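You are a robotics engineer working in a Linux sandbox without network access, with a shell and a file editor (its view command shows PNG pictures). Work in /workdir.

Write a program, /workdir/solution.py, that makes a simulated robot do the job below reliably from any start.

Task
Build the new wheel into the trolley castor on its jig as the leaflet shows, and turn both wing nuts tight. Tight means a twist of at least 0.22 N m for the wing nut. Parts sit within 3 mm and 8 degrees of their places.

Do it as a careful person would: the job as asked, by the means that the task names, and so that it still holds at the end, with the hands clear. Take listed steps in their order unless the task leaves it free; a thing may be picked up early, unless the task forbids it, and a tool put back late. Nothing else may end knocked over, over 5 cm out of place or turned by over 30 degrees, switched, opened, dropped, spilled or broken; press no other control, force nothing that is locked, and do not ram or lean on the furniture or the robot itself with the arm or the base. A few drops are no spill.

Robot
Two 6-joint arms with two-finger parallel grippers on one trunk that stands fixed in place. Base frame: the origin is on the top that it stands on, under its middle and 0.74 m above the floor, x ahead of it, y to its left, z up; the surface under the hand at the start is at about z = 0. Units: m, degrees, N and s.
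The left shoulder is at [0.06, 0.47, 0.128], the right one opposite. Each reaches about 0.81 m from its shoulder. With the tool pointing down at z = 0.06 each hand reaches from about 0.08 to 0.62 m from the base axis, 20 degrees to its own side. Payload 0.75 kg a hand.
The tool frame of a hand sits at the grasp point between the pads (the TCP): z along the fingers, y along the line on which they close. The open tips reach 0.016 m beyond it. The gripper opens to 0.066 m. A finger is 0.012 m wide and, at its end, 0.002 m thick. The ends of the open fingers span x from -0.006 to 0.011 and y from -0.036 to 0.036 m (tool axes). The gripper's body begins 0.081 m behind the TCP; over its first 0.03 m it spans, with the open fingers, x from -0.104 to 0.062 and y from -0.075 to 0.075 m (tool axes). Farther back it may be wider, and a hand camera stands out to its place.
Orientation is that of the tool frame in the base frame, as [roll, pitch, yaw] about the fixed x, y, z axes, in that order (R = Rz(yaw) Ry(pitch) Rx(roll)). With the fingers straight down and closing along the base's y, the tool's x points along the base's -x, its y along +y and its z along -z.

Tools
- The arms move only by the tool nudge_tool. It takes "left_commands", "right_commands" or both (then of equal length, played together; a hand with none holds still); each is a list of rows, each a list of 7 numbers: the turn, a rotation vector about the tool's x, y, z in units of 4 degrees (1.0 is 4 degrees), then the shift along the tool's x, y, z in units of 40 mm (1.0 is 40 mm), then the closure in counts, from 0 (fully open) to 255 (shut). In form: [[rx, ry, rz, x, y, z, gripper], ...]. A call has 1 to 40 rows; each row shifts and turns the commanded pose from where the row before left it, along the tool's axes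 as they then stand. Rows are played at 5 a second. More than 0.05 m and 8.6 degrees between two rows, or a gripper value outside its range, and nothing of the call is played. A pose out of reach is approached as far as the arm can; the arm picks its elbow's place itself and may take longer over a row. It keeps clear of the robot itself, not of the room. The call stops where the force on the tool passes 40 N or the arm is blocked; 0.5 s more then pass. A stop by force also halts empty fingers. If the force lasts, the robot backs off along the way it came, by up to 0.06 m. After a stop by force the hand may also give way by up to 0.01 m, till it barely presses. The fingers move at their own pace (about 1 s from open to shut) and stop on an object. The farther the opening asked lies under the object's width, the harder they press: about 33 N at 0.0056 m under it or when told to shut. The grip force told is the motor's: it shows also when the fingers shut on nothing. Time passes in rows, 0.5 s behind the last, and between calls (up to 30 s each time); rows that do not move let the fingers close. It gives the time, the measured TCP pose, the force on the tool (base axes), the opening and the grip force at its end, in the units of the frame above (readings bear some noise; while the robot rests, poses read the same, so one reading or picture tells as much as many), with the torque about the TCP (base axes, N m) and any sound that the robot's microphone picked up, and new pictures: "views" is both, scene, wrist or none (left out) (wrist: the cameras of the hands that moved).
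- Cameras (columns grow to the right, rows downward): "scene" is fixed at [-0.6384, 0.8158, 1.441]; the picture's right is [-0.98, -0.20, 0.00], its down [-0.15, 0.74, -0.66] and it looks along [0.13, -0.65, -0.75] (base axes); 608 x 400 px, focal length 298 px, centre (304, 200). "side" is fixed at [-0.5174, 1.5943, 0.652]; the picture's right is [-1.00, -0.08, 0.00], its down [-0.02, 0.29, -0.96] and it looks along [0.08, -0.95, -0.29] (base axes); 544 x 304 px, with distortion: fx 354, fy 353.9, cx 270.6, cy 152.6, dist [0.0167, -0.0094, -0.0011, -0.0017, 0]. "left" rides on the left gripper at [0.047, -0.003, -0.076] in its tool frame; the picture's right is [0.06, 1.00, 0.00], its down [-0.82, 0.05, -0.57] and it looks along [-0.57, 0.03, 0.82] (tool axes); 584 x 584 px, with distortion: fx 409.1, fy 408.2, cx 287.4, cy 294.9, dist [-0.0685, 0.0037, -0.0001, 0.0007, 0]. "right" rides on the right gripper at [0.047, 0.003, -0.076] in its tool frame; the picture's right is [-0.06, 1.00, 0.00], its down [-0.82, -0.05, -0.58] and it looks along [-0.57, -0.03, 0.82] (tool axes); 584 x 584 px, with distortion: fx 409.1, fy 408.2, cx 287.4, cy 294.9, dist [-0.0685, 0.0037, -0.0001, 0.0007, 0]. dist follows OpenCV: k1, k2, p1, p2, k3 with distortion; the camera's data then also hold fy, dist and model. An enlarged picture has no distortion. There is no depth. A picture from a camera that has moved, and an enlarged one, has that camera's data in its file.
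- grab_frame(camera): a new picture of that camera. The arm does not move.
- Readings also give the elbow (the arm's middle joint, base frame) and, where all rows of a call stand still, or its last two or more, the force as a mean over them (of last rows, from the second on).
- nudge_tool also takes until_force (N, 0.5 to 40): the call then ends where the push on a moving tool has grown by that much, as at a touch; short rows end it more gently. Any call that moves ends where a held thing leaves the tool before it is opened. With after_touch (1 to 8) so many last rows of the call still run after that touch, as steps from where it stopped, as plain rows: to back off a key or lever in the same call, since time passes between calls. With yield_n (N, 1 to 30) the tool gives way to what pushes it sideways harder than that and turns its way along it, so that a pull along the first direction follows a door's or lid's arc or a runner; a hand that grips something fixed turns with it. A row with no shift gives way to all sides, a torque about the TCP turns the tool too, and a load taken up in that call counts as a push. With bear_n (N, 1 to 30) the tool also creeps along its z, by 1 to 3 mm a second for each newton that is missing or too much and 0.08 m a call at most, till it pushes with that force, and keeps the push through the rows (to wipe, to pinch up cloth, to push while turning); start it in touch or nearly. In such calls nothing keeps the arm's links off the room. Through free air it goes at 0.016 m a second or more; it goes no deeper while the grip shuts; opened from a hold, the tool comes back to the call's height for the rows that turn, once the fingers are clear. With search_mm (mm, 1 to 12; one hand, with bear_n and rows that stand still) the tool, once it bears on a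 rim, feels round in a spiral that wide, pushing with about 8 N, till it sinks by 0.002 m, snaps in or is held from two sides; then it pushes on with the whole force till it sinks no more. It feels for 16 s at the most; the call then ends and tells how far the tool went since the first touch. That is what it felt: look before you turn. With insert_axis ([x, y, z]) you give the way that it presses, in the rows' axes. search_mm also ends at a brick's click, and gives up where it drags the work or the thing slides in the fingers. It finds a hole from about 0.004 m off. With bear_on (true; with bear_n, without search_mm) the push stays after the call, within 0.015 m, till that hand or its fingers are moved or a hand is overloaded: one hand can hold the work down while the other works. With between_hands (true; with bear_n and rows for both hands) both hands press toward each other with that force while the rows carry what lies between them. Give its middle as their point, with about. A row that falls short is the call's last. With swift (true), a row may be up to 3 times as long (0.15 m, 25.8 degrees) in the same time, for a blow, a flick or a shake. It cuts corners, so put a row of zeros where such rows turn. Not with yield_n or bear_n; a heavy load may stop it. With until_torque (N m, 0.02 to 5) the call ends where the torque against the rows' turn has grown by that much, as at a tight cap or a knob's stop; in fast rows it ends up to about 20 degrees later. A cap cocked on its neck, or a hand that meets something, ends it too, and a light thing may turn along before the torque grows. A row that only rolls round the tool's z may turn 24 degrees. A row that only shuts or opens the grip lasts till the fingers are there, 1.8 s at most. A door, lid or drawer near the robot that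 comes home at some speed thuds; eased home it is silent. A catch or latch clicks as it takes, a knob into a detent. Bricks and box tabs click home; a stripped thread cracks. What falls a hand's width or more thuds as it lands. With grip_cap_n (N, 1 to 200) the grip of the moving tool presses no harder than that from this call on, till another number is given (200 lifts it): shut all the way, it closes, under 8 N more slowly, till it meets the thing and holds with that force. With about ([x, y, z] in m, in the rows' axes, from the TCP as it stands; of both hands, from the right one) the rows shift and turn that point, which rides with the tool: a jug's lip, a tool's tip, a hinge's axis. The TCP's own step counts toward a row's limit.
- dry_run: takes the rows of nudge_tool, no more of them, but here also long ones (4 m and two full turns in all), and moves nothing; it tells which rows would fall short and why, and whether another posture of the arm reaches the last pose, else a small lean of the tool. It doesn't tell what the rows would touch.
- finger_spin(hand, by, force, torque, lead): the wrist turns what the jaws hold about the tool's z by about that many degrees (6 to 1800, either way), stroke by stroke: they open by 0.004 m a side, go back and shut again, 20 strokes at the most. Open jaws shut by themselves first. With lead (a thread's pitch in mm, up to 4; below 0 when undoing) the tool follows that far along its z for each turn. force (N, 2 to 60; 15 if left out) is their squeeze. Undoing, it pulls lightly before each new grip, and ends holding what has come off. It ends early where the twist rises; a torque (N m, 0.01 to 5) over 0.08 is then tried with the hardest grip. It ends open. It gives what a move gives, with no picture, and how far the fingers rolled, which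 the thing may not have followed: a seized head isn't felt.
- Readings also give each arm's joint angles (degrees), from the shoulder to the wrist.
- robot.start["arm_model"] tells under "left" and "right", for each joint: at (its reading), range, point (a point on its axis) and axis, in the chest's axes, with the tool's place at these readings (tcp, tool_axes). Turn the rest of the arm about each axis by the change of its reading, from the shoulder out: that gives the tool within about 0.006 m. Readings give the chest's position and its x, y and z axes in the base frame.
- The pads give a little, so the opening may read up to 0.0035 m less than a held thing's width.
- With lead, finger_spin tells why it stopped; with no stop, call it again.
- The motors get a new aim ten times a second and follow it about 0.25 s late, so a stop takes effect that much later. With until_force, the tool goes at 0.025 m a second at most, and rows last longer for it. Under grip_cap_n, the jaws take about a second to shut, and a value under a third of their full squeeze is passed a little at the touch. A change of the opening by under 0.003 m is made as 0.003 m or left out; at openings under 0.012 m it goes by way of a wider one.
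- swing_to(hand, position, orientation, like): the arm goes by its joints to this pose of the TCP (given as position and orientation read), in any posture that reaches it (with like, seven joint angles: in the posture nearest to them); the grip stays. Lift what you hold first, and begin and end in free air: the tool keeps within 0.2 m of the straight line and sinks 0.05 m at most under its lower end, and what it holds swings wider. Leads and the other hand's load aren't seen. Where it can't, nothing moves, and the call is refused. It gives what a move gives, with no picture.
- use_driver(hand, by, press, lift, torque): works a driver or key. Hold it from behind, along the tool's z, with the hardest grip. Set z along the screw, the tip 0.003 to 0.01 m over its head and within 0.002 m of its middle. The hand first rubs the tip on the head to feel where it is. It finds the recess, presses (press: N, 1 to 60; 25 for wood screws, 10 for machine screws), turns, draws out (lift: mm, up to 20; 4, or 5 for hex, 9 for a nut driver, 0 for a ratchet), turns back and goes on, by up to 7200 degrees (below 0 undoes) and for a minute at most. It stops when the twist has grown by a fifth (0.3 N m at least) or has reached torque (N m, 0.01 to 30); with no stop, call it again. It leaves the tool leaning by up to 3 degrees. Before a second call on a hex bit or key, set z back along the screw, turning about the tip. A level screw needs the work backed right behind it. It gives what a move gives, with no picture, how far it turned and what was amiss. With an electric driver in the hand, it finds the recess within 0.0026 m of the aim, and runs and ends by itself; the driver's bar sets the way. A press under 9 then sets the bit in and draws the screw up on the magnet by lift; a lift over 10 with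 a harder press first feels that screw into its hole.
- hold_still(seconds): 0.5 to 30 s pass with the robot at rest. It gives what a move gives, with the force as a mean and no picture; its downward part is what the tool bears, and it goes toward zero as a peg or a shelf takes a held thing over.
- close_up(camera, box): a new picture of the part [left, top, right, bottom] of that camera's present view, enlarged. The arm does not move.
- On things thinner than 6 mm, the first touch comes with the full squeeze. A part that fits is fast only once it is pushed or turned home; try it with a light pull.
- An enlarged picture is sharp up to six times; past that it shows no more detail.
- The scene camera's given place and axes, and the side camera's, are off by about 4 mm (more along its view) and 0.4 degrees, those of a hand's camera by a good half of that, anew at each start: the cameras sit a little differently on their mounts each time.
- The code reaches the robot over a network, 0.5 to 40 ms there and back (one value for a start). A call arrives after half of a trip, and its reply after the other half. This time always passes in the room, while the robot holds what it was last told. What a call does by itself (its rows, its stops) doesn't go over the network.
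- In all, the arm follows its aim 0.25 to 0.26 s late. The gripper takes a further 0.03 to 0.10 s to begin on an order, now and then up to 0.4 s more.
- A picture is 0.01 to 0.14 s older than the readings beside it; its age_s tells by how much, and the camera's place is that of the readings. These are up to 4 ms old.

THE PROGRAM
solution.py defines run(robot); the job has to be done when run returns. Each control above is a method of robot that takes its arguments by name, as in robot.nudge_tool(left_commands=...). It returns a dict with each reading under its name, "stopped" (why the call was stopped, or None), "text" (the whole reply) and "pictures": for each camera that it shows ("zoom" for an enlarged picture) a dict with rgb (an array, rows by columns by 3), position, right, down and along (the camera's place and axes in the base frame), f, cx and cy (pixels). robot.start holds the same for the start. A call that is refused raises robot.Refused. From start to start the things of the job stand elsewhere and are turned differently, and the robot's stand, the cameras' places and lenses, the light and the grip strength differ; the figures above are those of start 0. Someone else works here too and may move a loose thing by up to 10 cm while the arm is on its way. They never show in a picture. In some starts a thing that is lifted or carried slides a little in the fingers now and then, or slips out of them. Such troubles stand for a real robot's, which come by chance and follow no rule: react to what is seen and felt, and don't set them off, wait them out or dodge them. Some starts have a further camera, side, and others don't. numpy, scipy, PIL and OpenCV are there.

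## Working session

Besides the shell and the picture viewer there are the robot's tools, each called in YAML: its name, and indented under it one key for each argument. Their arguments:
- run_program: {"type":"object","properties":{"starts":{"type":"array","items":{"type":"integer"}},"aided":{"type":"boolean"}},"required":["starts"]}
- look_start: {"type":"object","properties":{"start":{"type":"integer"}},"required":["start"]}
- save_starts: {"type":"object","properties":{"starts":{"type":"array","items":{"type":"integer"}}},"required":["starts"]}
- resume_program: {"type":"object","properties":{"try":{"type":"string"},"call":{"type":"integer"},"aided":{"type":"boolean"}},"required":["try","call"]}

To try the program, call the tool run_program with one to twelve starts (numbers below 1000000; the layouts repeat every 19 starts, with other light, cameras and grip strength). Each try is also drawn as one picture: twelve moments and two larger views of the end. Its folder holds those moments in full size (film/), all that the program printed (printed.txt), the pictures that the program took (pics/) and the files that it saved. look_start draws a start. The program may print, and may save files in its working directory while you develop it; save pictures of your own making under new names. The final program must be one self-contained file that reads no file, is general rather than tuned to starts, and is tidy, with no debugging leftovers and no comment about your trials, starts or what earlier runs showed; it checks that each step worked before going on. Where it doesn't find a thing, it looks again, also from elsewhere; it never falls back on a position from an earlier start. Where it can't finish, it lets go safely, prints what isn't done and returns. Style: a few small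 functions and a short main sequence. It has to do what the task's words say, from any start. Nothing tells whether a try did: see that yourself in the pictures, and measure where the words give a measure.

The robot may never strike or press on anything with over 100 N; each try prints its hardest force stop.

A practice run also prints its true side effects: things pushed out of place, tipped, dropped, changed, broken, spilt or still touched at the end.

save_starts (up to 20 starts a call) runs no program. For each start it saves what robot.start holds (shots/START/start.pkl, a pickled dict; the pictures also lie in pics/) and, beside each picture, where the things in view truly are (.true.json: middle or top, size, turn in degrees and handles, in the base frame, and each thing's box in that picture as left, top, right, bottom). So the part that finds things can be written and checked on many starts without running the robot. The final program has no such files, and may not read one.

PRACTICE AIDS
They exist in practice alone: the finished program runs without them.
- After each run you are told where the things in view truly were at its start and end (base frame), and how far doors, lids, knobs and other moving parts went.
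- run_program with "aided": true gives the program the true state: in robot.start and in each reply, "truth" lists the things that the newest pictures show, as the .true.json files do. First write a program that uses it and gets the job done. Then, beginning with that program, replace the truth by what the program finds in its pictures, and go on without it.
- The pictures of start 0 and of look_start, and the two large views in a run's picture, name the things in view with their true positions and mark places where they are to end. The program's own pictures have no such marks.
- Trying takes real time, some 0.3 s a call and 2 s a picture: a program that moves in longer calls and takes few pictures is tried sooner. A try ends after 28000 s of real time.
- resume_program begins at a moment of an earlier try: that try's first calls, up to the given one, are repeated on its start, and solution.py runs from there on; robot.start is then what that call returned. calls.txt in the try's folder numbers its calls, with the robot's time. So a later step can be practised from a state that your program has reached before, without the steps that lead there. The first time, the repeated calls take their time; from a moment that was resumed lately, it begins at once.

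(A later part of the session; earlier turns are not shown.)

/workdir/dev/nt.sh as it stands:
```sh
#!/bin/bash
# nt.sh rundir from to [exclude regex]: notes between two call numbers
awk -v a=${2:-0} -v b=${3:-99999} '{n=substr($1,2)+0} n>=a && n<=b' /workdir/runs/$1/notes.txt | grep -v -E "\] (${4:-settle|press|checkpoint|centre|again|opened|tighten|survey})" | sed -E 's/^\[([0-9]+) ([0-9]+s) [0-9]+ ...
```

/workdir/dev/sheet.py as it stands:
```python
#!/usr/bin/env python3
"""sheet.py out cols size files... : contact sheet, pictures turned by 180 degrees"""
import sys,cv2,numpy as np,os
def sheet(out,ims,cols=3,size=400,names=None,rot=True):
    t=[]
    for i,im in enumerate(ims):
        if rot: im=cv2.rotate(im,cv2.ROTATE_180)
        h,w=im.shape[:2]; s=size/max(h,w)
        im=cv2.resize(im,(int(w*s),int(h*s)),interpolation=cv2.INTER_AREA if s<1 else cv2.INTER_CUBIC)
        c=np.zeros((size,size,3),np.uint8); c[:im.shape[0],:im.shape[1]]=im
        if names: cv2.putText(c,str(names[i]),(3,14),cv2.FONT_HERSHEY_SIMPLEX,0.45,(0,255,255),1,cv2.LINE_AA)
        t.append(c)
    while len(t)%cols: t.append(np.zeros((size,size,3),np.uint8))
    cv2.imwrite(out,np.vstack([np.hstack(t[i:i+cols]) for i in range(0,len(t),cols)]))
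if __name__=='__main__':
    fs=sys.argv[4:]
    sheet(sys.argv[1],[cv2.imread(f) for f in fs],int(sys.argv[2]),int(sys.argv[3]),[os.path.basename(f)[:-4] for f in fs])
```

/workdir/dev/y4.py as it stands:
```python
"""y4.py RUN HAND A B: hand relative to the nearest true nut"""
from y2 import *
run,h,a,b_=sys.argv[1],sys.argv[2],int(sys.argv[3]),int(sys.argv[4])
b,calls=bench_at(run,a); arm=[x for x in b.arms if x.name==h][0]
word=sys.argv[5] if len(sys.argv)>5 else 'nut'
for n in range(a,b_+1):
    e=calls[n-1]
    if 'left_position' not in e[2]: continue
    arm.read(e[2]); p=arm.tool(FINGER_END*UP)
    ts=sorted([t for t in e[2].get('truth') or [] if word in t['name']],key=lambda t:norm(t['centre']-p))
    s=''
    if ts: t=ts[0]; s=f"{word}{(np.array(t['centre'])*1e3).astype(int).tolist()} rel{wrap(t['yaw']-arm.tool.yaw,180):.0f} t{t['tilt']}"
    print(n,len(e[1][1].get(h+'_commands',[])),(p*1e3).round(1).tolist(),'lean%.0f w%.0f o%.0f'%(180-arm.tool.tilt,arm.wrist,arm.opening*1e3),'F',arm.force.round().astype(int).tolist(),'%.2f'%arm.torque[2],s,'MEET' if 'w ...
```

```bash
cd /workdir && X="settle|press|checkpoint|centre|again|opened|survey|identify|placed|jig|strays|TROUBLE"; dev/nt.sh 031_start75 171 225 "$X" | cut -c1-100; echo; dev/nt.sh 031_start76 825 885 "$X" | cut -c1-100; echo; dev/nt.sh 031_start80 620 680 "$X" | cut -c1-100; echo;  dev/nt.sh 031_start74 469 510 "$X" | cut -c1-100; echo;  dev/nt.sh 031_start70 569 590 "$X" | cut -c1-100; echo; dev/nt.sh 031_start71 91 185 "$X" | cut -c1-100
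```

```text
171 DROP spacer where=[([45.0,64.0,7.0],90)]
192 inspect spacer n018 at=[268.9,91.2,1.5] tilt=94.4 sup=0.86/42
192 grip arm=left ready=False lean=68.42
195 spot at=[124.0,192.0,0.0] room=92.79
198 free spacer n020 at=[267.2,94.0,3.4] tilt=91.4 sup=0.88/43
204 gripped opening=0.0 force=25.7
211 inspect spacer n021 at=[262.1,90.0,5.0] tilt=90.1 sup=0.84/76
211 grip arm=left ready=False lean=64.12
214 spot at=[124.0,192.0,0.0] room=92.79
217 free spacer n023 at=[261.2,90.5,3.6] tilt=90.1 sup=0.78/38
223 gripped opening=10.1 force=32.9
224 STOPPED why=stopped in row 3 (left hand): the held thing left the tool; the commanded pose is no

825 DROP nut where=[([-62.0,3.0,84.0],0),([86.0,-74.0,7.0],121)]
841 inspect nut n104 at=[261.0,181.3,12.3] tilt=120.8 sup=0.92/142
841 grip arm=left ready=False lean=82.83
844 spot at=[108.0,196.0,0.0] room=84.0
847 free nut n106 at=[260.9,179.8,11.9] tilt=120.8 sup=0.86/138
857 gripped opening=0.0 force=23.8
866 inspect nut n107 at=[263.2,182.9,13.4] tilt=120.6 sup=0.90/139
866 grip arm=left ready=False lean=82.63
871 spot at=[96.0,184.0,0.0] room=96.75
874 free nut n110 at=[263.4,181.4,12.0] tilt=120.6 sup=0.88/142
882 gripped opening=14.0 force=33.2

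620 DROP washer where=[([-14.0,44.0,15.0],0)]
641 inspect washer n082 at=[280.9,59.6,13.8] tilt=0.4 sup=1.00/79
642 grip arm=left ready=True lean=8.0
646 free washer n083 at=[280.9,60.5,13.1] tilt=0.0 sup=0.95/75
653 gripped opening=0.0 force=22.6
660 inspect washer n084 at=[280.3,63.9,13.7] tilt=0.5 sup=0.94/74
662 grip arm=left ready=False lean=15.0
665 spot at=[120.0,180.0,0.0] room=79.18
668 free washer n086 at=[280.8,63.8,12.3] tilt=0.0 sup=0.99/78
676 gripped opening=0.0 force=21.0

469 DROP plate where=[]
489 inspect plate n053 at=[268.7,-8.3,9.5] tilt=1.3 sup=0.82/115
491 grip arm=left ready=True lean=0.0
495 free plate n054 at=[269.5,-8.3,9.4] tilt=0.0 sup=0.84/94
502 gripped opening=0.0 force=25.9
508 inspect plate n055 at=[254.1,-18.2,9.7] tilt=1.2 sup=0.87/122
510 grip arm=left ready=True lean=0.0

569 DROP washer where=[([33.0,-26.0,15.0],0)]
589 inspect washer n070 at=[233.4,-38.4,13.3] tilt=0.2 sup=1.00/79

91 DROP bearing where=[([-234.0,-255.0,20.0],0),([-25.0,26.0,22.0],32)]
115 inspect bearing n015 at=[323.4,-34.6,17.9] tilt=22.2 sup=0.90/72
115 grip arm=right ready=True lean=0.0
119 free bearing n016 at=[321.7,-36.3,19.1] tilt=14.2 sup=0.69/55
129 gripped opening=0.0 force=25.1
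136 inspect bearing n017 at=[317.8,-37.6,13.5] tilt=0.4 sup=1.00/80
136 grip arm=right ready=True lean=0.0
140 free bearing n018 at=[318.5,-37.3,13.6] tilt=0.0 sup=1.00/80
146 gripped opening=0.0 force=25.3
151 inspect bearing n019 at=[318.4,-37.4,12.9] tilt=0.3 sup=1.00/80
151 grip arm=right ready=True lean=0.0
153 free bearing n020 at=[318.7,-37.3,13.5] tilt=0.0 sup=1.00/80
160 gripped opening=0.0 force=25.1
165 inspect bearing n021 at=[322.0,-41.7,13.0] tilt=0.3 sup=1.00/80
165 grip arm=right ready=True lean=8.0
169 free bearing n022 at=[321.5,-41.5,13.9] tilt=0.0 sup=0.81/87
174 gripped opening=20.7 force=32.4
179 free bearing n023 at=[347.2,17.9,99.0] tilt=0.2 sup=0.84/72
179 held shift=[0.59,-0.0,-1.06,1.27,0.1,8.79] support=0.84
179 tip n024 shift=[0.33,-0.1,-0.0] at=[335.0,4.5,82.0] tilt=0.0 sup=0.97/36
```

```bash
cd /workdir && python3 dev/sheet.py pics/a.png 4 380 runs/031_start75/n020*.jpg runs/031_start76/n106*.jpg runs/031_start80/n083*.jpg runs/031_start74/n053*.jpg runs/031_start70/n070*.jpg runs/031_start71/n018*.jpg runs/031_start69/n043*.jpg runs/031_start78/n031*.jpg; cd dev; python3 y4.py 31:75 left 198 204 spacer | cut -c1-90; python3 y4.py 31:76 left 848 857 | cut -c1-90; python3 y4.py 31:80 left 645 653 washer | cut -c1-90; python3 y4.py 31:71 right 139 146 bearing | cut -c1-90
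```

```text
199 2 [267.5, 100.1, 15.6] lean25 w-116 o26 F [4, -5, -3] -0.05 spacer[265, 98, 7] rel-90 
200 1 [268.1, 101.2, 13.0] lean24 w-116 o26 F [2, 0, 2] -0.02 spacer[265, 98, 7] rel-90 t9
201 1 [267.9, 101.8, 10.4] lean24 w-117 o26 F [0, 1, 6] 0.00 spacer[265, 98, 7] rel90 t90 
202 1 [268.4, 101.7, 10.3] lean24 w-116 o25 F [-4, 11, 17] 0.10 spacer[265, 98, 7] rel90 t
203 3 [268.1, 101.8, 10.4] lean24 w-116 o26 F [-1, 1, 10] 0.06 spacer[265, 98, 7] rel90 t9
204 1 [267.1, 103.1, 11.3] lean24 w-116 o0 F [0, 2, 8] -0.09 spacer[264, 94, 7] rel90 t90 
848 1 [258.0, 170.6, 15.6] lean37 w25 o50 F [3, -8, -3] 0.03 nut[260, 171, 7] rel89 t121  
849 1 [258.7, 169.6, 13.4] lean37 w25 o50 F [2, -4, 2] 0.11 nut[260, 171, 7] rel89 t121  
850 1 [259.0, 168.8, 11.2] lean36 w25 o50 F [0, 0, 2] 0.06 nut[260, 171, 7] rel90 t121  
851 1 [259.1, 168.1, 10.4] lean36 w25 o50 F [0, -1, 9] 0.11 nut[260, 171, 7] rel-90 t121  
852 1 [259.1, 167.6, 10.3] lean36 w26 o50 F [-2, 0, 15] 0.14 nut[260, 171, 7] rel-89 t121 
853 1 [259.1, 167.8, 10.5] lean37 w26 o50 F [-1, -1, 14] 0.01 nut[260, 171, 7] rel-89 t121
854 1 [259.1, 167.9, 10.5] lean37 w25 o50 F [1, -4, 16] -0.01 nut[260, 171, 7] rel-90 t121
855 1 [258.9, 168.1, 10.6] lean37 w25 o50 F [2, -4, 16] 0.00 nut[260, 171, 7] rel90 t121  
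856 3 [259.2, 168.9, 11.0] lean37 w24 o50 F [-2, 5, 4] -0.02 nut[260, 171, 7] rel88 t121  
857 1 [259.2, 167.5, 11.8] lean36 w23 o0 F [-1, 0, 3] 0.05 nut[263, 173, 7] rel89 t121  
645 5 [281.7, 61.1, 35.4] lean8 w-157 o30 F [1, -1, 3] -0.02 washer[278, 61, 15] rel86 t0 
647 1 [281.3, 61.7, 24.4] lean7 w-157 o30 F [5, -10, 1] 0.03 washer[278, 61, 15] rel86 t0 
648 1 [281.5, 61.9, 24.0] lean7 w-157 o30 F [0, -2, 7] 0.08 washer[278, 61, 15] rel86 t0  
649 1 [281.5, 62.0, 23.3] lean7 w-157 o29 F [2, -4, 11] 0.20 washer[278, 61, 15] rel85 t0 
650 1 [281.7, 61.9, 22.8] lean7 w-157 o29 F [3, -7, 9] 0.24 washer[278, 61, 15] rel85 t0  
651 1 [281.4, 61.6, 22.4] lean7 w-157 o29 F [2, -8, 10] 0.29 washer[278, 61, 15] rel86 t0 
652 1 [281.3, 61.7, 22.4] lean7 w-157 o29 F [2, -9, 8] 0.34 washer[278, 61, 15] rel86 t0  
653 1 [276.0, 66.0, 16.2] lean8 w-155 o0 F [-2, -1, 3] 0.01 washer[278, 61, 15] rel87 t0  
139 3 [319.7, -36.1, 37.7] lean0 w10 o30 F [1, 0, 1] 0.00 bearing[313, -38, 18] rel-90 t0 
141 1 [320.6, -35.6, 28.0] lean1 w10 o30 F [4, 7, -1] 0.02 bearing[313, -38, 18] rel-90 t0
142 1 [320.3, -35.5, 24.1] lean1 w9 o30 F [-3, -4, 1] 0.03 bearing[313, -38, 18] rel90 t0 
143 1 [320.5, -35.0, 24.0] lean1 w9 o30 F [-1, -2, 8] 0.09 bearing[313, -38, 18] rel90 t0 
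144 1 [320.7, -34.4, 23.8] lean1 w9 o30 F [-5, -7, 12] 0.10 bearing[313, -38, 18] rel90 t0
145 3 [320.7, -34.7, 23.7] lean1 w9 o30 F [1, 1, 8] 0.07 bearing[313, -38, 18] rel-90 t0  
146 1 [319.8, -34.9, 22.4] lean1 w10 o0 F [0, 0, 2] -0.01 bearing[313, -38, 18] rel-89 t0 
```

View /workdir/pics/a.png

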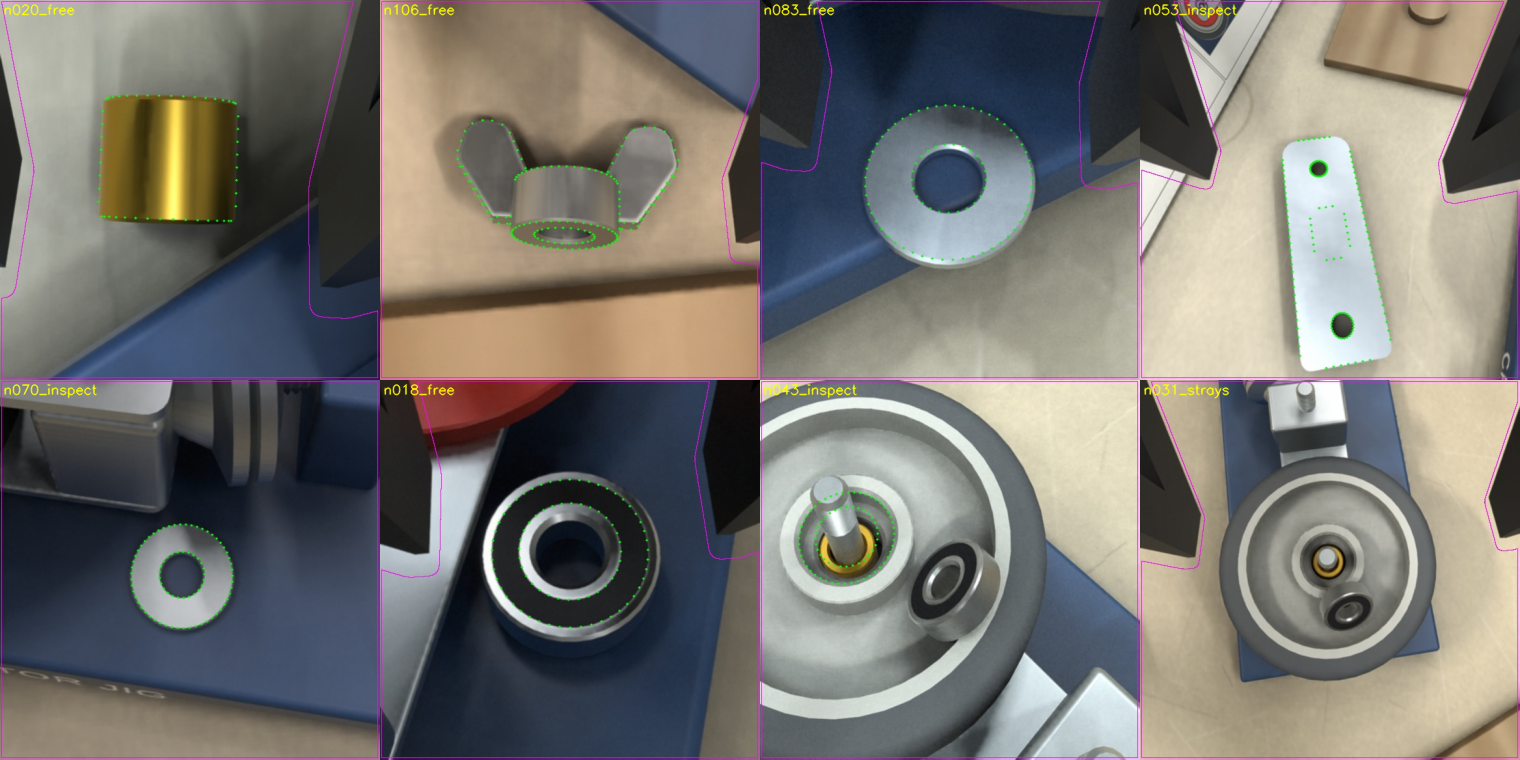

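```bash
cd /workdir && wc -l src/*.py && cat src/10_base.py src/20_view.py src/30_jig.py src/35_parts.py
```

```text
   96 src/10_base.py
  206 src/20_view.py
   52 src/30_jig.py
  219 src/35_parts.py
  280 src/40_arm.py
  167 src/50_calib.py
  242 src/60_find.py
  205 src/70_handle.py
  131 src/72_fit.py
   85 src/75_nut.py
   93 src/80_steps.py
   14 src/90_main.py
 1790 total
from itertools import chain, product

import cv2
import numpy as np
from scipy.optimize import least_squares
from scipy.spatial.transform import Rotation

MM = 0.001
X, Y, UP = np.eye(3)
DOWN = np.diag([-1.0, 1.0, -1.0])


# ---------------------------------------------------------------- geometry

def turn(vector):
    """Rotation matrix of a rotation vector."""
    return cv2.Rodrigues(np.asarray(vector, float))[0]


def turn_of(matrix):
    """Rotation vector of a rotation matrix."""
    return Rotation.from_matrix(matrix).as_rotvec()


def about(axis, degrees):
    return turn(np.radians(degrees) * axis)


def unit(v):
    return v / np.maximum(np.linalg.norm(v, axis=-1, keepdims=True), 1e-12)


def norm(v):
    return float(np.linalg.norm(v))


def heading(v):
    return float(np.degrees(np.arctan2(v[1], v[0])))


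def wrap(degrees, period=360.0):
    return (degrees + period / 2) % period - period / 2


def align(a, b):
    """The least rotation that takes direction a to direction b."""
    axis = np.cross(a, b)
    return turn(unit(axis) * np.arctan2(norm(axis), a @ b))


class Pose:
    """A rigid transform; called with points, it carries them along."""

    def __init__(self, R=np.eye(3), t=(0, 0, 0)):
        self.R, self.t = np.array(R, float), np.array(t, float)

    def __call__(self, points):
        return np.asarray(points) @ self.R.T + self.t

    def __matmul__(self, other):
        return Pose(self.R @ other.R, self(other.t))

    def inverse(self):
        return Pose(self.R.T, -self.t @ self.R)

    def moved(self, shift):
        return Pose(self.R, self.t + shift)

    def nudged(self, step):
        return Pose(turn(step[3:]) @ self.R, self.t + step[:3])

    def step_to(self, other):
        return np.r_[other.t - self.t, turn_of(other.R @ self.R.T)]

    @property
    def axis(self):
        return self.R[:, 2]

    @property
    def yaw(self):
        return heading(self.R[:, 0])

    @property
    def tilt(self):
        return float(np.degrees(np.arccos(np.clip(self.R[2, 2], -1, 1))))


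def flat_pose(position, yaw=0.0):
    return Pose(about(UP, yaw), position)


def squared_up(matrix):
    u, _, v = np.linalg.svd(np.array(matrix, float))
    return u @ v


# ---------------------------------------------------------------- pictures

# Two convex bodies that cover a finger and its carriage (mm, tool axes, y from the pad outward).
FINGER_BODIES = (
    [(9.5, 0, 15.7), (-0.9, 0, 15.7), (9.5, 2, 15.7), (-25, 6, -50), (22, 30, -50), (22, 1, -50)],
    [(32, 2, -50), (32, 50, -50), (20, 2, -62), (20, 50, -62), (0, 3, -50)])


class View:
    """A picture, freed of distortion, and the pose of its camera.

    `warmth` and `green` tell how much a pixel's colour differs from `neutral`, that of the table.
    """

    def __init__(self, picture, camera, neutral=(0.0, 0.0)):
        rgb = picture["rgb"]
        self.camera = camera
        self.focal = np.array([picture["f"], picture.get("fy", picture["f"])])
        self.centre = np.array([picture["cx"], picture["cy"]], float)
        if "dist" in picture:
            K = np.array([[self.focal[0], 0, self.centre[0]], [0, self.focal[1], self.centre[1]], [0, 0, 1]])
            rgb = cv2.undistort(rgb, K, np.array(picture["dist"], float))
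        self.rgb = cv2.GaussianBlur(rgb.astype(np.float32), (0, 0), 0.8)
        self.tone = np.sqrt(self.rgb / max(np.percentile(self.rgb, 80), 40) + 0.03)
        red, green, blue = np.log(self.rgb + 6).transpose(2, 0, 1)
        self.warmth, self.green = red - blue - float(neutral[0]), green - (red + blue) / 2 - float(neutral[1])
        self.free = np.zeros(rgb.shape[:2], np.uint8)
        self.free[3:-3, 3:-3] = 1

    def pixels(self, points):
        local = (np.asarray(points) - self.camera.t) @ self.camera.R
        return local[..., :2] / np.maximum(local[..., 2:], 0.005) * self.focal + self.centre

    def rays(self, pixels):
        flat = (np.asarray(pixels, float) - self.centre) / self.focal
        return np.concatenate([flat, np.ones(flat.shape[:-1] + (1,))], -1) @ self.camera.R.T

    def on_plane(self, pixels, z):
        rays = self.rays(pixels)
        return self.camera.t + rays * (z - self.camera.t[2]) / np.minimum(rays[..., 2:], -1e-3)

    def scale(self, point):
        """Pixels per metre at a point."""
        return self.focal[0] / max((point - self.camera.t) @ self.camera.axis, 0.02)

    def hide(self, points, margin=1.0 * MM):
        """Leave out what the convex body round these points covers."""
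        hull = cv2.convexHull(np.clip(self.pixels(points), -2e4, 2e4).round().astype(np.int32))
        cv2.fillConvexPoly(self.free, hull, 0)
        cv2.polylines(self.free, [hull], True, 0, int(2 * margin * self.scale(points[0])) + 2)

    def hide_fingers(self, tool, opening):
        for side in (-1, 1):
            for body in FINGER_BODIES:
                self.hide(tool((np.array(body) * MM + [0, opening / 2, 0]) * [1, side, 1]))

    def sample(self, image, pixels):
        pixels = np.asarray(pixels, np.float32)
        return cv2.remap(image, pixels[..., 0], pixels[..., 1], cv2.INTER_LINEAR)

    def shows(self, points):
        return self.sample(self.free, self.pixels(points).reshape(-1, 1, 2))[:, 0] > 0


def plan_grid(centre, half, step):
    """Points of a level square round a centre: rows go along x, columns along y."""
    ticks = np.arange(-round(half / step), round(half / step) + 1) * step
    return np.stack(np.meshgrid(ticks, ticks, [0.0], indexing="ij"), -1)[:, :, 0] + centre


# ---------------------------------------------------------------- outlines and their fit
# An outline is a function of the eye's place in a thing's own frame. It returns the edges seen
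# from there as rows of point and tangent, in mm.

def line(a, b, count=None):
    a, b = np.array(a, float), np.array(b, float)
    count = count or max(3, round(norm(b - a) / 3))
    points = a + (b - a) * (np.arange(count)[:, None] + 0.5) / count
    return np.hstack([points, np.tile(unit(b - a), (count, 1))])


def circle(radius, z, x=0.0, count=None, facing=None, span=360.0):
    """A level circle, or that arc of it which faces a direction."""
    count = count or int(np.clip(radius * 5, 24, 72) * span / 360) + 1
    angles = np.radians((np.arange(count) + 0.5) / count * span - span / 2 + (0 if facing is None else heading(facing)))
    c, s, zero = np.cos(angles), np.sin(angles), np.zeros(count)
    return np.stack([x + radius * c, radius * s, z + zero, -s, c, zero], 1)


def flanks(radius, low, high, eye, x=0.0, count=6):
    """The two lines along which an upright cylinder's wall turns out of sight."""
    to_eye = eye[:2] - [x, 0]
    spread = np.degrees(np.arccos(min(radius / norm(to_eye), 0.9)))
    feet = [radius * about(UP, heading(to_eye) + side * spread)[:, 0] + [x, 0, 0] for side in (-1, 1)]
    return np.vstack([line(foot + low * UP, foot + high * UP, count) for foot in feet])


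def slab(corners, low, high, eye):
    """The level part of the silhouette of an upright prism; its corners go anticlockwise."""
    edges = []
    for a, b in zip(corners, np.roll(corners, -1, 0)):
        faces_eye = (b[1] - a[1]) * (eye[0] - a[0]) - (b[0] - a[0]) * (eye[1] - a[1]) > 0
        z = low if faces_eye else high
        edges.append(line([*a, z], [*b, z])[1:-1])
    return np.vstack(edges)


def rectangle(x0, x1, half_width):
    return np.array([(x0, -half_width), (x1, -half_width), (x1, half_width), (x0, half_width)], float)


def edge_offsets(view, pixels, normals, reach, image=None):
    """Along each normal: where the best edge lies, and how strong it is.

    With an image of one channel, only edges count at which that channel falls along the normal.
    """
    steps = np.arange(-np.ceil(reach) - 2, np.ceil(reach) + 2.1, 0.5)
    scan = pixels[:, None] + steps[:, None] * normals[:, None]
    across = normals[:, None, ::-1] * [1.2, -1.2]
    profile = sum(view.sample(view.tone if image is None else image, scan + k * across) for k in (-1, 0, 1)) / 3
    slope = profile[:, :-4] - profile[:, 4:]
    if image is None:
        slope = np.linalg.norm(slope, axis=2)
    before, middle, after = slope[:, :-2], slope[:, 1:-1], slope[:, 2:]
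    steps = steps[3:-3]
    peaks = (middle >= before) & (middle > after) & (view.sample(view.free, scan[:, 3:-3]) > 0)
    merit = np.where(peaks, np.sqrt(np.maximum(middle, 0)) * (1 - 0.6 * (steps / (reach + 1)) ** 2), 0)
    best = np.arange(len(pixels)), merit.argmax(1)
    bend = np.minimum(before[best] - 2 * middle[best] + after[best], -1e-6)
    return steps[best[1]] + 0.25 * (before[best] - after[best]) / bend, middle[best] * (merit[best] > 0)


def match_edges(view, outline, pose, reach, image=None):
    """The outline's points in sight, their normals in the picture, and the edges found there."""
    edges = outline(pose.inverse()(view.camera.t) / MM) * MM
    edges = edges[view.shows(pose(edges[:, :3]))]
    if len(edges) == 0:
        return np.zeros((0, 3)), np.zeros((0, 2)), np.zeros((0, 2)), np.zeros(0), np.zeros(0)
    pixels = view.pixels(pose(edges[:, :3]))
    normals = unit(view.pixels(pose(edges[:, :3] + 0.1 * edges[:, 3:])) - pixels)[:, ::-1] * [-1, 1]
    offsets, strength = edge_offsets(view, pixels, normals, reach, image)
    return edges[:, :3], normals, pixels + offsets[:, None] * normals, offsets, strength


def fit(views, outline, pose, reaches, doubt, images=None):
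    """Move a pose till its outline lies on the edges that the views show.

    reaches: how far to look for edges in each round (mm). doubt: how far off the given pose may
    be, as three shifts (mm) and three turns (degrees). The result also carries `support`, the
    share of the outline in sight that lies on an edge, and `seen`, the number of such points.
    """
    first, prior = pose, np.diag(1 / (np.array(doubt) * ([MM] * 3 + [np.pi / 180] * 3)) ** 2)
    for reach in reaches:
        spans = [max(reach * MM * view.scale(pose.t), 1.5) for view in views]
        matches = [match_edges(view, outline, pose, span, images and images[i])
                   for i, (view, span) in enumerate(zip(views, spans))]
        for _ in range(4):
            hessian, gradient = prior.copy(), prior @ pose.step_to(first)
            for view, span, (points, normals, found, _, strength) in zip(views, spans, matches):
                placed = pose(points)
                miss = ((found - view.pixels(placed)) * normals).sum(1)
                by_shift = np.stack([((view.pixels(placed + 1e-5 * axis) - view.pixels(placed)) * normals).sum(1)
                                     for axis in np.eye(3)], 1) / 1e-5
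                jacobian = np.hstack([by_shift, np.cross(placed - pose.t, by_shift)])
                width = max(span / 3, 0.5)
                weight = np.clip(strength / 0.06 - 0.3, 0, 1) / (1 + (miss / width) ** 2) / (2 * width) ** 2
                hessian += jacobian.T @ (weight[:, None] * jacobian)
                gradient += jacobian.T @ (weight * miss)
            pose = pose.nudged(np.linalg.solve(hessian, gradient))
    hits = []
    for i, view in enumerate(views):
        near = max(0.2 * MM * view.scale(pose.t), 0.8)
        _, _, _, offsets, strength = match_edges(view, outline, pose, 2 * near, images and images[i])
        hits += list((np.abs(offsets) < near) & (strength > 0.03))
    pose.seen, pose.support = int(np.sum(hits)), float(np.sum(hits) / max(len(hits), 12))
    pose.information = hessian - prior
    return pose


def match(view, outline, poses, half, step):
    """Shift each pose level by up to `half` to where its outline fits best; the best `score` comes first."""
    centre = np.mean([pose.t for pose in poses], 0)
    stencils = []
    for pose in poses:
        edges = outline(pose.inverse()(view.camera.t) / MM) * MM
        points, ahead = (view.on_plane(view.pixels(pose(edges[:, :3] + k * edges[:, 3:])), centre[2]) for k in (0, 0.1))
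        stencils.append((np.round((points - centre)[:, :2] / step).astype(int), unit((ahead - points)[:, :2])))
    rim, size = max(np.abs(cells).max() for cells, _ in stencils), 2 * round(half / step) + 1
    pixels = view.pixels(plan_grid(centre, (size // 2 + rim) * step, step))
    spread = 0.5 * step * view.scale(centre)
    plan = view.sample(cv2.GaussianBlur(view.tone, (0, 0), spread) if spread > 0.8 else view.tone, pixels)
    gx, gy = (cv2.Sobel(plan, cv2.CV_32F, 1 - axis, axis) / 8 for axis in (1, 0))
    power = (gx * gx + gy * gy).sum(2) + 0.012 ** 2
    free = cv2.erode(view.sample(view.free, pixels), np.ones((3, 3)))
    across, slant = (gy * gy - gx * gx).sum(2) / power * free, (-2 * gx * gy).sum(2) / power * free
    found = []
    for pose, (cells, tangents) in zip(poses, stencils):
        score = np.zeros((size, size), np.float32)
        for (i, j), (c, s) in zip(cells + rim, tangents.tolist()):
            score += (c * c - s * s) * across[i:i + size, j:j + size] + 2 * c * s * slant[i:i + size, j:j + size]
        at = np.unravel_index(score.argmax(), score.shape)
        found.append(pose.moved(np.r_[np.array(at) - size // 2, 0] * step))
        found[-1].score = score[at] / len(cells)
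    return sorted(found, key=lambda pose: -pose.score)


# ---------------------------------------------------------------- the jig

AXLE, STUD, TIP = -60.0, 10.0, 82.0     # the two pins' places along the jig, and their height (mm)

# Blocks that cover the jig with its fork, and the side plate once it is on: from, to, half width and top (mm).
JIG_BLOCKS = [(-110, 110, 50, 12), (-78, 22, 18, 24), (0, 22, 18, 62), (22, 64, 25, 66),
              (AXLE - 4, AXLE + 4, 4, TIP), (STUD - 4, STUD + 4, 4, TIP)]
PLATE_BLOCKS = [(-78, 23, 18, 65.5), (-36, -14, 8, 74)]


def jig_base(eye):
    return slab(rectangle(-109.7, 109.7, 49.7), 0.3, 12.0, eye)


def jig_outline(eye):
    edges = [jig_base(eye), circle(3, TIP, AXLE), circle(3, TIP, STUD)]
    edges.append(line((-69, -17.8, 22.2 if eye[1] < -18 else 24), (-20, -17.8, 22.2 if eye[1] < -18 else 24)))
    edges.append(line((-69, 17.8, 22.2 if eye[1] > 18 else 24), (-20, 17.8, 22.2 if eye[1] > 18 else 24)))
    if np.hypot(eye[0] - AXLE, eye[1]) > 40:
        edges.append(flanks(3.87, 40, 64, eye, AXLE))
    return np.vstack(edges)


def blueness(view):
    return np.clip(-view.warmth, 0.15, 0.6) * 1.6


def jig_guess(view):
    """Where a blue slab of the jig's size lies best in the view."""
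    step = 4 * MM
    grid = plan_grid(np.array([0.25, view.camera.t[1], 12 * MM]), 0.32, step)
    pixels = view.pixels(grid)
    blue = view.sample(view.free * ((view.warmth < -0.42) * 2 - 1).astype(np.float32), pixels)
    spots = plan_grid(np.zeros(3), 0.14, step) / MM
    best = (0, None)
    for yaw in range(0, 180, 4):
        x, y, _ = np.abs(spots @ about(UP, yaw)).transpose(2, 0, 1)
        beyond = np.maximum(x - 110, y - 50)
        pattern = (beyond < -2) * ((y > 22) | (x > 85)) * 1.0 - 0.7 * (beyond > 4) * (beyond < 20)
        score = cv2.filter2D(blue, -1, pattern.astype(np.float32), borderType=cv2.BORDER_CONSTANT)
        at = np.unravel_index(score.argmax(), score.shape)
        if score[at] > best[0]:
            best = (score[at], flat_pose(grid[at] * [1, 1, 0], yaw))
    return best[1]


def fit_jig(views, pose, rough=True):
    if rough:
        pose = fit(views[:1], jig_base, pose, (14, 9, 5, 2.5), (20, 20, 10, 5, 5, 10), [blueness(views[0])])
    return fit(views, jig_outline, pose, (2.5, 1.5, 0.8, 0.5), (8, 8, 5, 3, 3, 3))


# ---------------------------------------------------------------- the parts
# Each part's own frame stands in the middle of its foot, with z up its bore.

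WING = np.array([(8.8, 2.1), (11.7, 2.1), (18.8, 12.3), (17.4, 17.6), (15.6, 18.9), (12.3, 18.9), (10.3, 17.6),
                 (6.5, 9.8)])
HOLES = 35.0        # from the side plate's lug to either hole; its x points to the stud's hole


def tube(eye, radius, height, rings):
    """A round body: the rings on the face that is seen, its wall's flanks, and its other end."""
    flip = eye[2] < height / 2
    side, rise = norm(eye[:2]), (-eye[2] if flip else eye[2] - height)
    span = 2 * np.degrees(np.arccos(min(radius / side, 1)))
    wall = height * (side - radius) / norm(eye)
    if rise > side / 8:
        edges = [circle(ring, height) for ring in rings]
    else:
        edges = [circle(radius - 0.4, height, facing=eye, span=span)]
    if wall > 2.5:
        edges.append(circle(radius - 0.3, 0.2, facing=eye, span=span))
        edges.append(flanks(radius, 0.8, height - 0.8, eye, count=int(wall / 1.3)))
    edges = np.vstack(edges)
    if flip:
        edges[:, 2] = height - edges[:, 2]
    return edges


def guard_outline(eye):
    return np.vstack([circle(28.9, 4.8), circle(8.2, 6.0), circle(4.2, 5.7)])


def bearing_outline(eye):
    return tube(eye, 10.95, 7.0, (9.52, 6.22))


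def spacer_outline(eye):
    return tube(eye, 6.95, 12.0, (6.41, 4.95))


def washer_outline(eye):
    return tube(eye, 11.0, 2.0, (10.6, 4.72))


def wheel_outline(eye):
    return np.vstack([circle(ring, 26.0) for ring in (38.83, 35.19, 15.65, 12.3)])


def plate_outline(eye):
    edges = [line((-44, y, 3), (44, y, 3)) for y in (-18.1, 18.1)]
    edges += [line((x, -10, 3), (x, 10, 3)) for x in (-53, 47.8)]
    edges += [circle(4.45, 3.0, x) for x in (-HOLES, HOLES)] + [slab(rectangle(-11.3, 11.3, 7.8), 11.6, 11.6, eye)]
    return np.vstack(edges)


def inside_nut(points):
    x, y, z = np.moveaxis(points, -1, 0)
    inside = (np.abs(y) < 1.7) & (np.abs(x) > 6.5)
    for a, b in zip(WING[:-1], WING[1:]):
        inside &= (b[0] - a[0]) * (z - a[1]) - (b[1] - a[1]) * (np.abs(x) - a[0]) > 0.3 * norm(b - a)
    return inside | (np.hypot(x, y) < 8.3) & (np.hypot(x, y) > 5.2) & (np.abs(z - 4.5) < 4.1)


def nut_outline(eye):
    edges = [tube(eye, 8.9, 9.0, (8.57, 4.93))]
    for a, b in zip(WING[:-1], WING[1:]):
        for side in (-1, 1):
            wall_seen = (b[1] - a[1]) * (side * eye[0] - a[0]) - (b[0] - a[0]) * (eye[2] - a[1]) > 0
            for y in (-1.9, 1.9):
                if wall_seen or y * (eye[1] - y) > 0:
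                    edges.append(line((side * a[0], y, a[1]), (side * b[0], y, b[1]), max(1, round(norm(b - a) / 1.6))))
    edges = np.vstack(edges)
    rays = edges[:, None, :3] + np.arange(1, 25, 1.2)[:, None] * unit(eye - edges[:, None, :3])
    return edges[~inside_nut(rays).any(1)]


def is_steel(view):
    return (view.warmth < -0.09) & (view.warmth > -0.42) | (view.rgb.min(2) > 235)


def is_red(view):
    return (view.warmth > 0.3) & (view.green < -0.15)


def is_brass(view):
    return (view.warmth > 0.28) & (view.green > 0.1)


class Kind:
    """What is known of one kind of part (mm)."""

    def __init__(self, name, outline, colour, size, grip, face, level, turns=((0, 0),), yaws=range(0, 360, 15)):
        self.name, self.outline, self.colour = name, outline, colour
        self.radius, self.height = np.array(size) * MM
        self.middle = UP * self.height / 2
        self.grain = min(self.radius, 14 * MM + self.radius / 5) / 22     # the step of a search for it
        # The fingers' opening on it, the height of their ends over its foot, and their opening to press it down.
        self.width, self.hold, self.rim = np.array(grip) * MM
        self.yaws = yaws                # the ways in which the hand can stand to it
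        self.face = np.vstack(face)[:, :3] * MM     # points of its surface that show its colour
        self.level = level * MM         # about how high its foot lies in store
        self.turns = [about(UP, yaw) @ about(X, tilt) for yaw, tilt in turns]     # the ways in which it can lie

    def hull(self, pose):
        """Points round the whole of the part."""
        if self.outline is plate_outline:
            return pose(np.array([(x, y, z) for x in (-53, 48) for y in (-18, 18) for z in (0, 6)]) * MM)
        return pose(np.vstack([circle(self.radius / MM, z, count=16)[:, :3] for z in (0, self.height / MM)]) * MM)


def all_round(tilt, period, step):
    return [(yaw, tilt) for yaw in range(0, period, step)]


GUARD = Kind("thread guard", guard_outline, is_red, size=(29, 6), grip=(58, 0.5, 13), level=10, face=[circle(20, 5)])
BEARING = Kind("bearing", bearing_outline, is_steel, size=(11, 7), grip=(22, 2, 13), level=10, face=[circle(8, 7)])
SPACER = Kind("brass spacer", spacer_outline, is_brass, size=(7, 12), grip=(14, 4, 10.5), level=4,
              face=[circle(6, z) for z in (2, 6, 10)], turns=[(0, 0)] + all_round(90, 180, 12))
WHEEL = Kind("wheel", wheel_outline, is_steel, size=(48, 26), grip=(31.4, 19, 26), level=10, face=[circle(37, 25)])
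PLATE = Kind("side plate", plate_outline, is_steel, size=(53, 12), grip=(16, 5, 8), level=14, yaws=(0, 180),
             face=[line((-45, y, 3), (45, y, 3)) for y in (-13, 13)], turns=all_round(0, 360, 5))
WASHER = Kind("washer", washer_outline, is_steel, size=(11, 2), grip=(22, -3.5, 14), level=12, face=[circle(8, 2)],
              turns=[(0, 0)] + all_round(28, 360, 45) + all_round(50, 360, 24))
NUT = Kind("wing nut", nut_outline, is_steel, size=(19, 20), grip=(37.6, 10.5, 0), level=3, yaws=(90, 270),
           face=[circle(6.5, 6), line((10, 0, 8), (15, 0, 17), 8), line((-10, 0, 8), (-15, 0, 17), 8)],
           turns=all_round(0, 180, 10) + all_round(90, 360, 12) + all_round(122, 360, 12) + all_round(150, 360, 12))


def refine(view, kind, pose, start=1.0, doubt=(10, 10, 10, 6, 6, 10)):
    """Fit a part's pose closely."""
    pixel = 1 / (MM * view.scale(pose.t))
    size = start * kind.radius / MM / 12
    return fit([view], kind.outline, pose, [max(size * k, 2 * pixel, 0.25) for k in (1.5, 1, 0.6, 0.35, 0.2)], doubt)


def has_colour(view, kind, pose):
    face = pose(kind.face)
    face = face[view.shows(face)]
    if len(face) < 5:
        return False
    share = view.sample(kind.colour(view).astype(np.float32), view.pixels(face)[:, None]).mean()
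    return share > (0.25 if kind is NUT else 0.6)


def home_in(view, kind, pose, half):
    """The best fit of a part that lies about as in a pose, but up to `half` aside and a little nearer or farther."""
    sight = pose(kind.middle) - view.camera.t
    poses = [pose.moved(share * sight) for share in np.linspace(-0.075, 0.075, 7)]
    step = max(kind.grain / 2, 0.8 / view.scale(pose.t))
    starts = match(view, kind.outline, poses, half, step)[:3]
    return max((refine(view, kind, start, 0.5) for start in starts), key=merit)


def merit(pose):
    return pose.support * min(pose.seen / 40, 1)


def likelihood(pose):
    return merit(pose) + 0.1 * (pose.tilt < 5)


def recognise(view, kind, point, half, closely=False):
    """The best pose for a part whose middle is seen within `half` of a point, or None.

    Steel that leans may mirror the table, so from close by a good outline counts without the colour.
    """
    poses = [Pose(R, point - R @ kind.middle) for R in kind.turns]
    ranked = match(view, kind.outline, poses, half, max(kind.grain, 0.8 / view.scale(point)))
    ranked = [pose for pose in ranked[:4] if pose.score > 0.75 * ranked[0].score]
    fits = [refine(view, kind, pose) for pose in ranked]
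    if closely:
        fits += [home_in(view, kind, pose, 3 * MM) for pose in ranked] + [home_in(view, kind, poses[0], half)]
    fits = [pose for pose in fits if has_colour(view, kind, pose) or closely and pose.tilt > 20 and merit(pose) > 0.75]
    return max(fits, key=likelihood, default=None)


def polish(view, kind, part):
    """Try a fit mirrored about the line of sight and turned a little each way, and keep the best."""
    for degrees in (14, 7):
        turns = [about(axis, degrees) for axis in (X, -X, Y, -Y, UP, -UP)] + [about(unit(part.t - view.camera.t), 180)]
        poses = [Pose(R @ part.R, part(kind.middle) - R @ part.R @ kind.middle) for R in turns]
        part = max([part] + [home_in(view, kind, pose, 3 * MM) for pose in poses], key=likelihood)
    return part


def identify(view, kind, point):
    """The pose of a part near a point in a close picture, or None where there is none for sure."""
    part = recognise(view, kind, point, 18 * MM, closely=True)
    if part and likelihood(part) < (0.8 if kind is NUT else 0.9):
        again = recognise(view, kind, part(kind.middle), 8 * MM, closely=True)
        part = polish(view, kind, max(part, again or part, key=likelihood))
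    note("identify", kind=kind, pose=part)  # dev
    if part and merit(part) > (0.62 if kind is NUT else 0.68) and part(kind.middle)[2] > -6 * MM:
        return part
    return None


def disc(radius):
    return cv2.getStructuringElement(cv2.MORPH_ELLIPSE, (2 * radius + 1,) * 2)


def blobs(view, kind, jig):
    """Places on the table with a patch of the part's colour and size that does not belong to something broader."""
    step = 2 * MM
    grid = plan_grid(np.r_[view.camera.t[:2], kind.level + kind.height / 2], 0.36, step)
    pixels = view.pixels(grid)
    images = view.free, kind.colour(view), view.warmth
    free, colour, warmth = (view.sample(image.astype(np.float32), pixels) for image in images)
    near = (view.camera.t[2] > np.linalg.norm((grid - view.camera.t)[..., :2], axis=2)) & (grid[..., 0] < 0.43)
    width = min(kind.radius, 0.008 + kind.radius / 2) / step
    inner, outer = (cv2.GaussianBlur(colour * free, (0, 0), k * width) for k in (0.6, 1.6))
    score = inner - outer
    peaks = (score == cv2.dilate(score, disc(3))) & (score > 0.1) & near
    if kind.colour is is_steel and kind.radius < 0.02:
        blue = (warmth < -0.3) & np.any(np.abs(jig.inverse()(grid)) > [0.115, 0.055, 1], axis=2)
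        cool, seen = (cv2.filter2D(image * free, -1, disc(8)) for image in (np.maximum(colour, blue), 1))
        peaks &= cv2.dilate(np.uint8(cool > np.maximum(0.85 * seen, 150)), disc(12)) == 0
    return [grid[tuple(at)] for at in sorted(np.argwhere(peaks), key=lambda at: -score[tuple(at)])[:14]]
```

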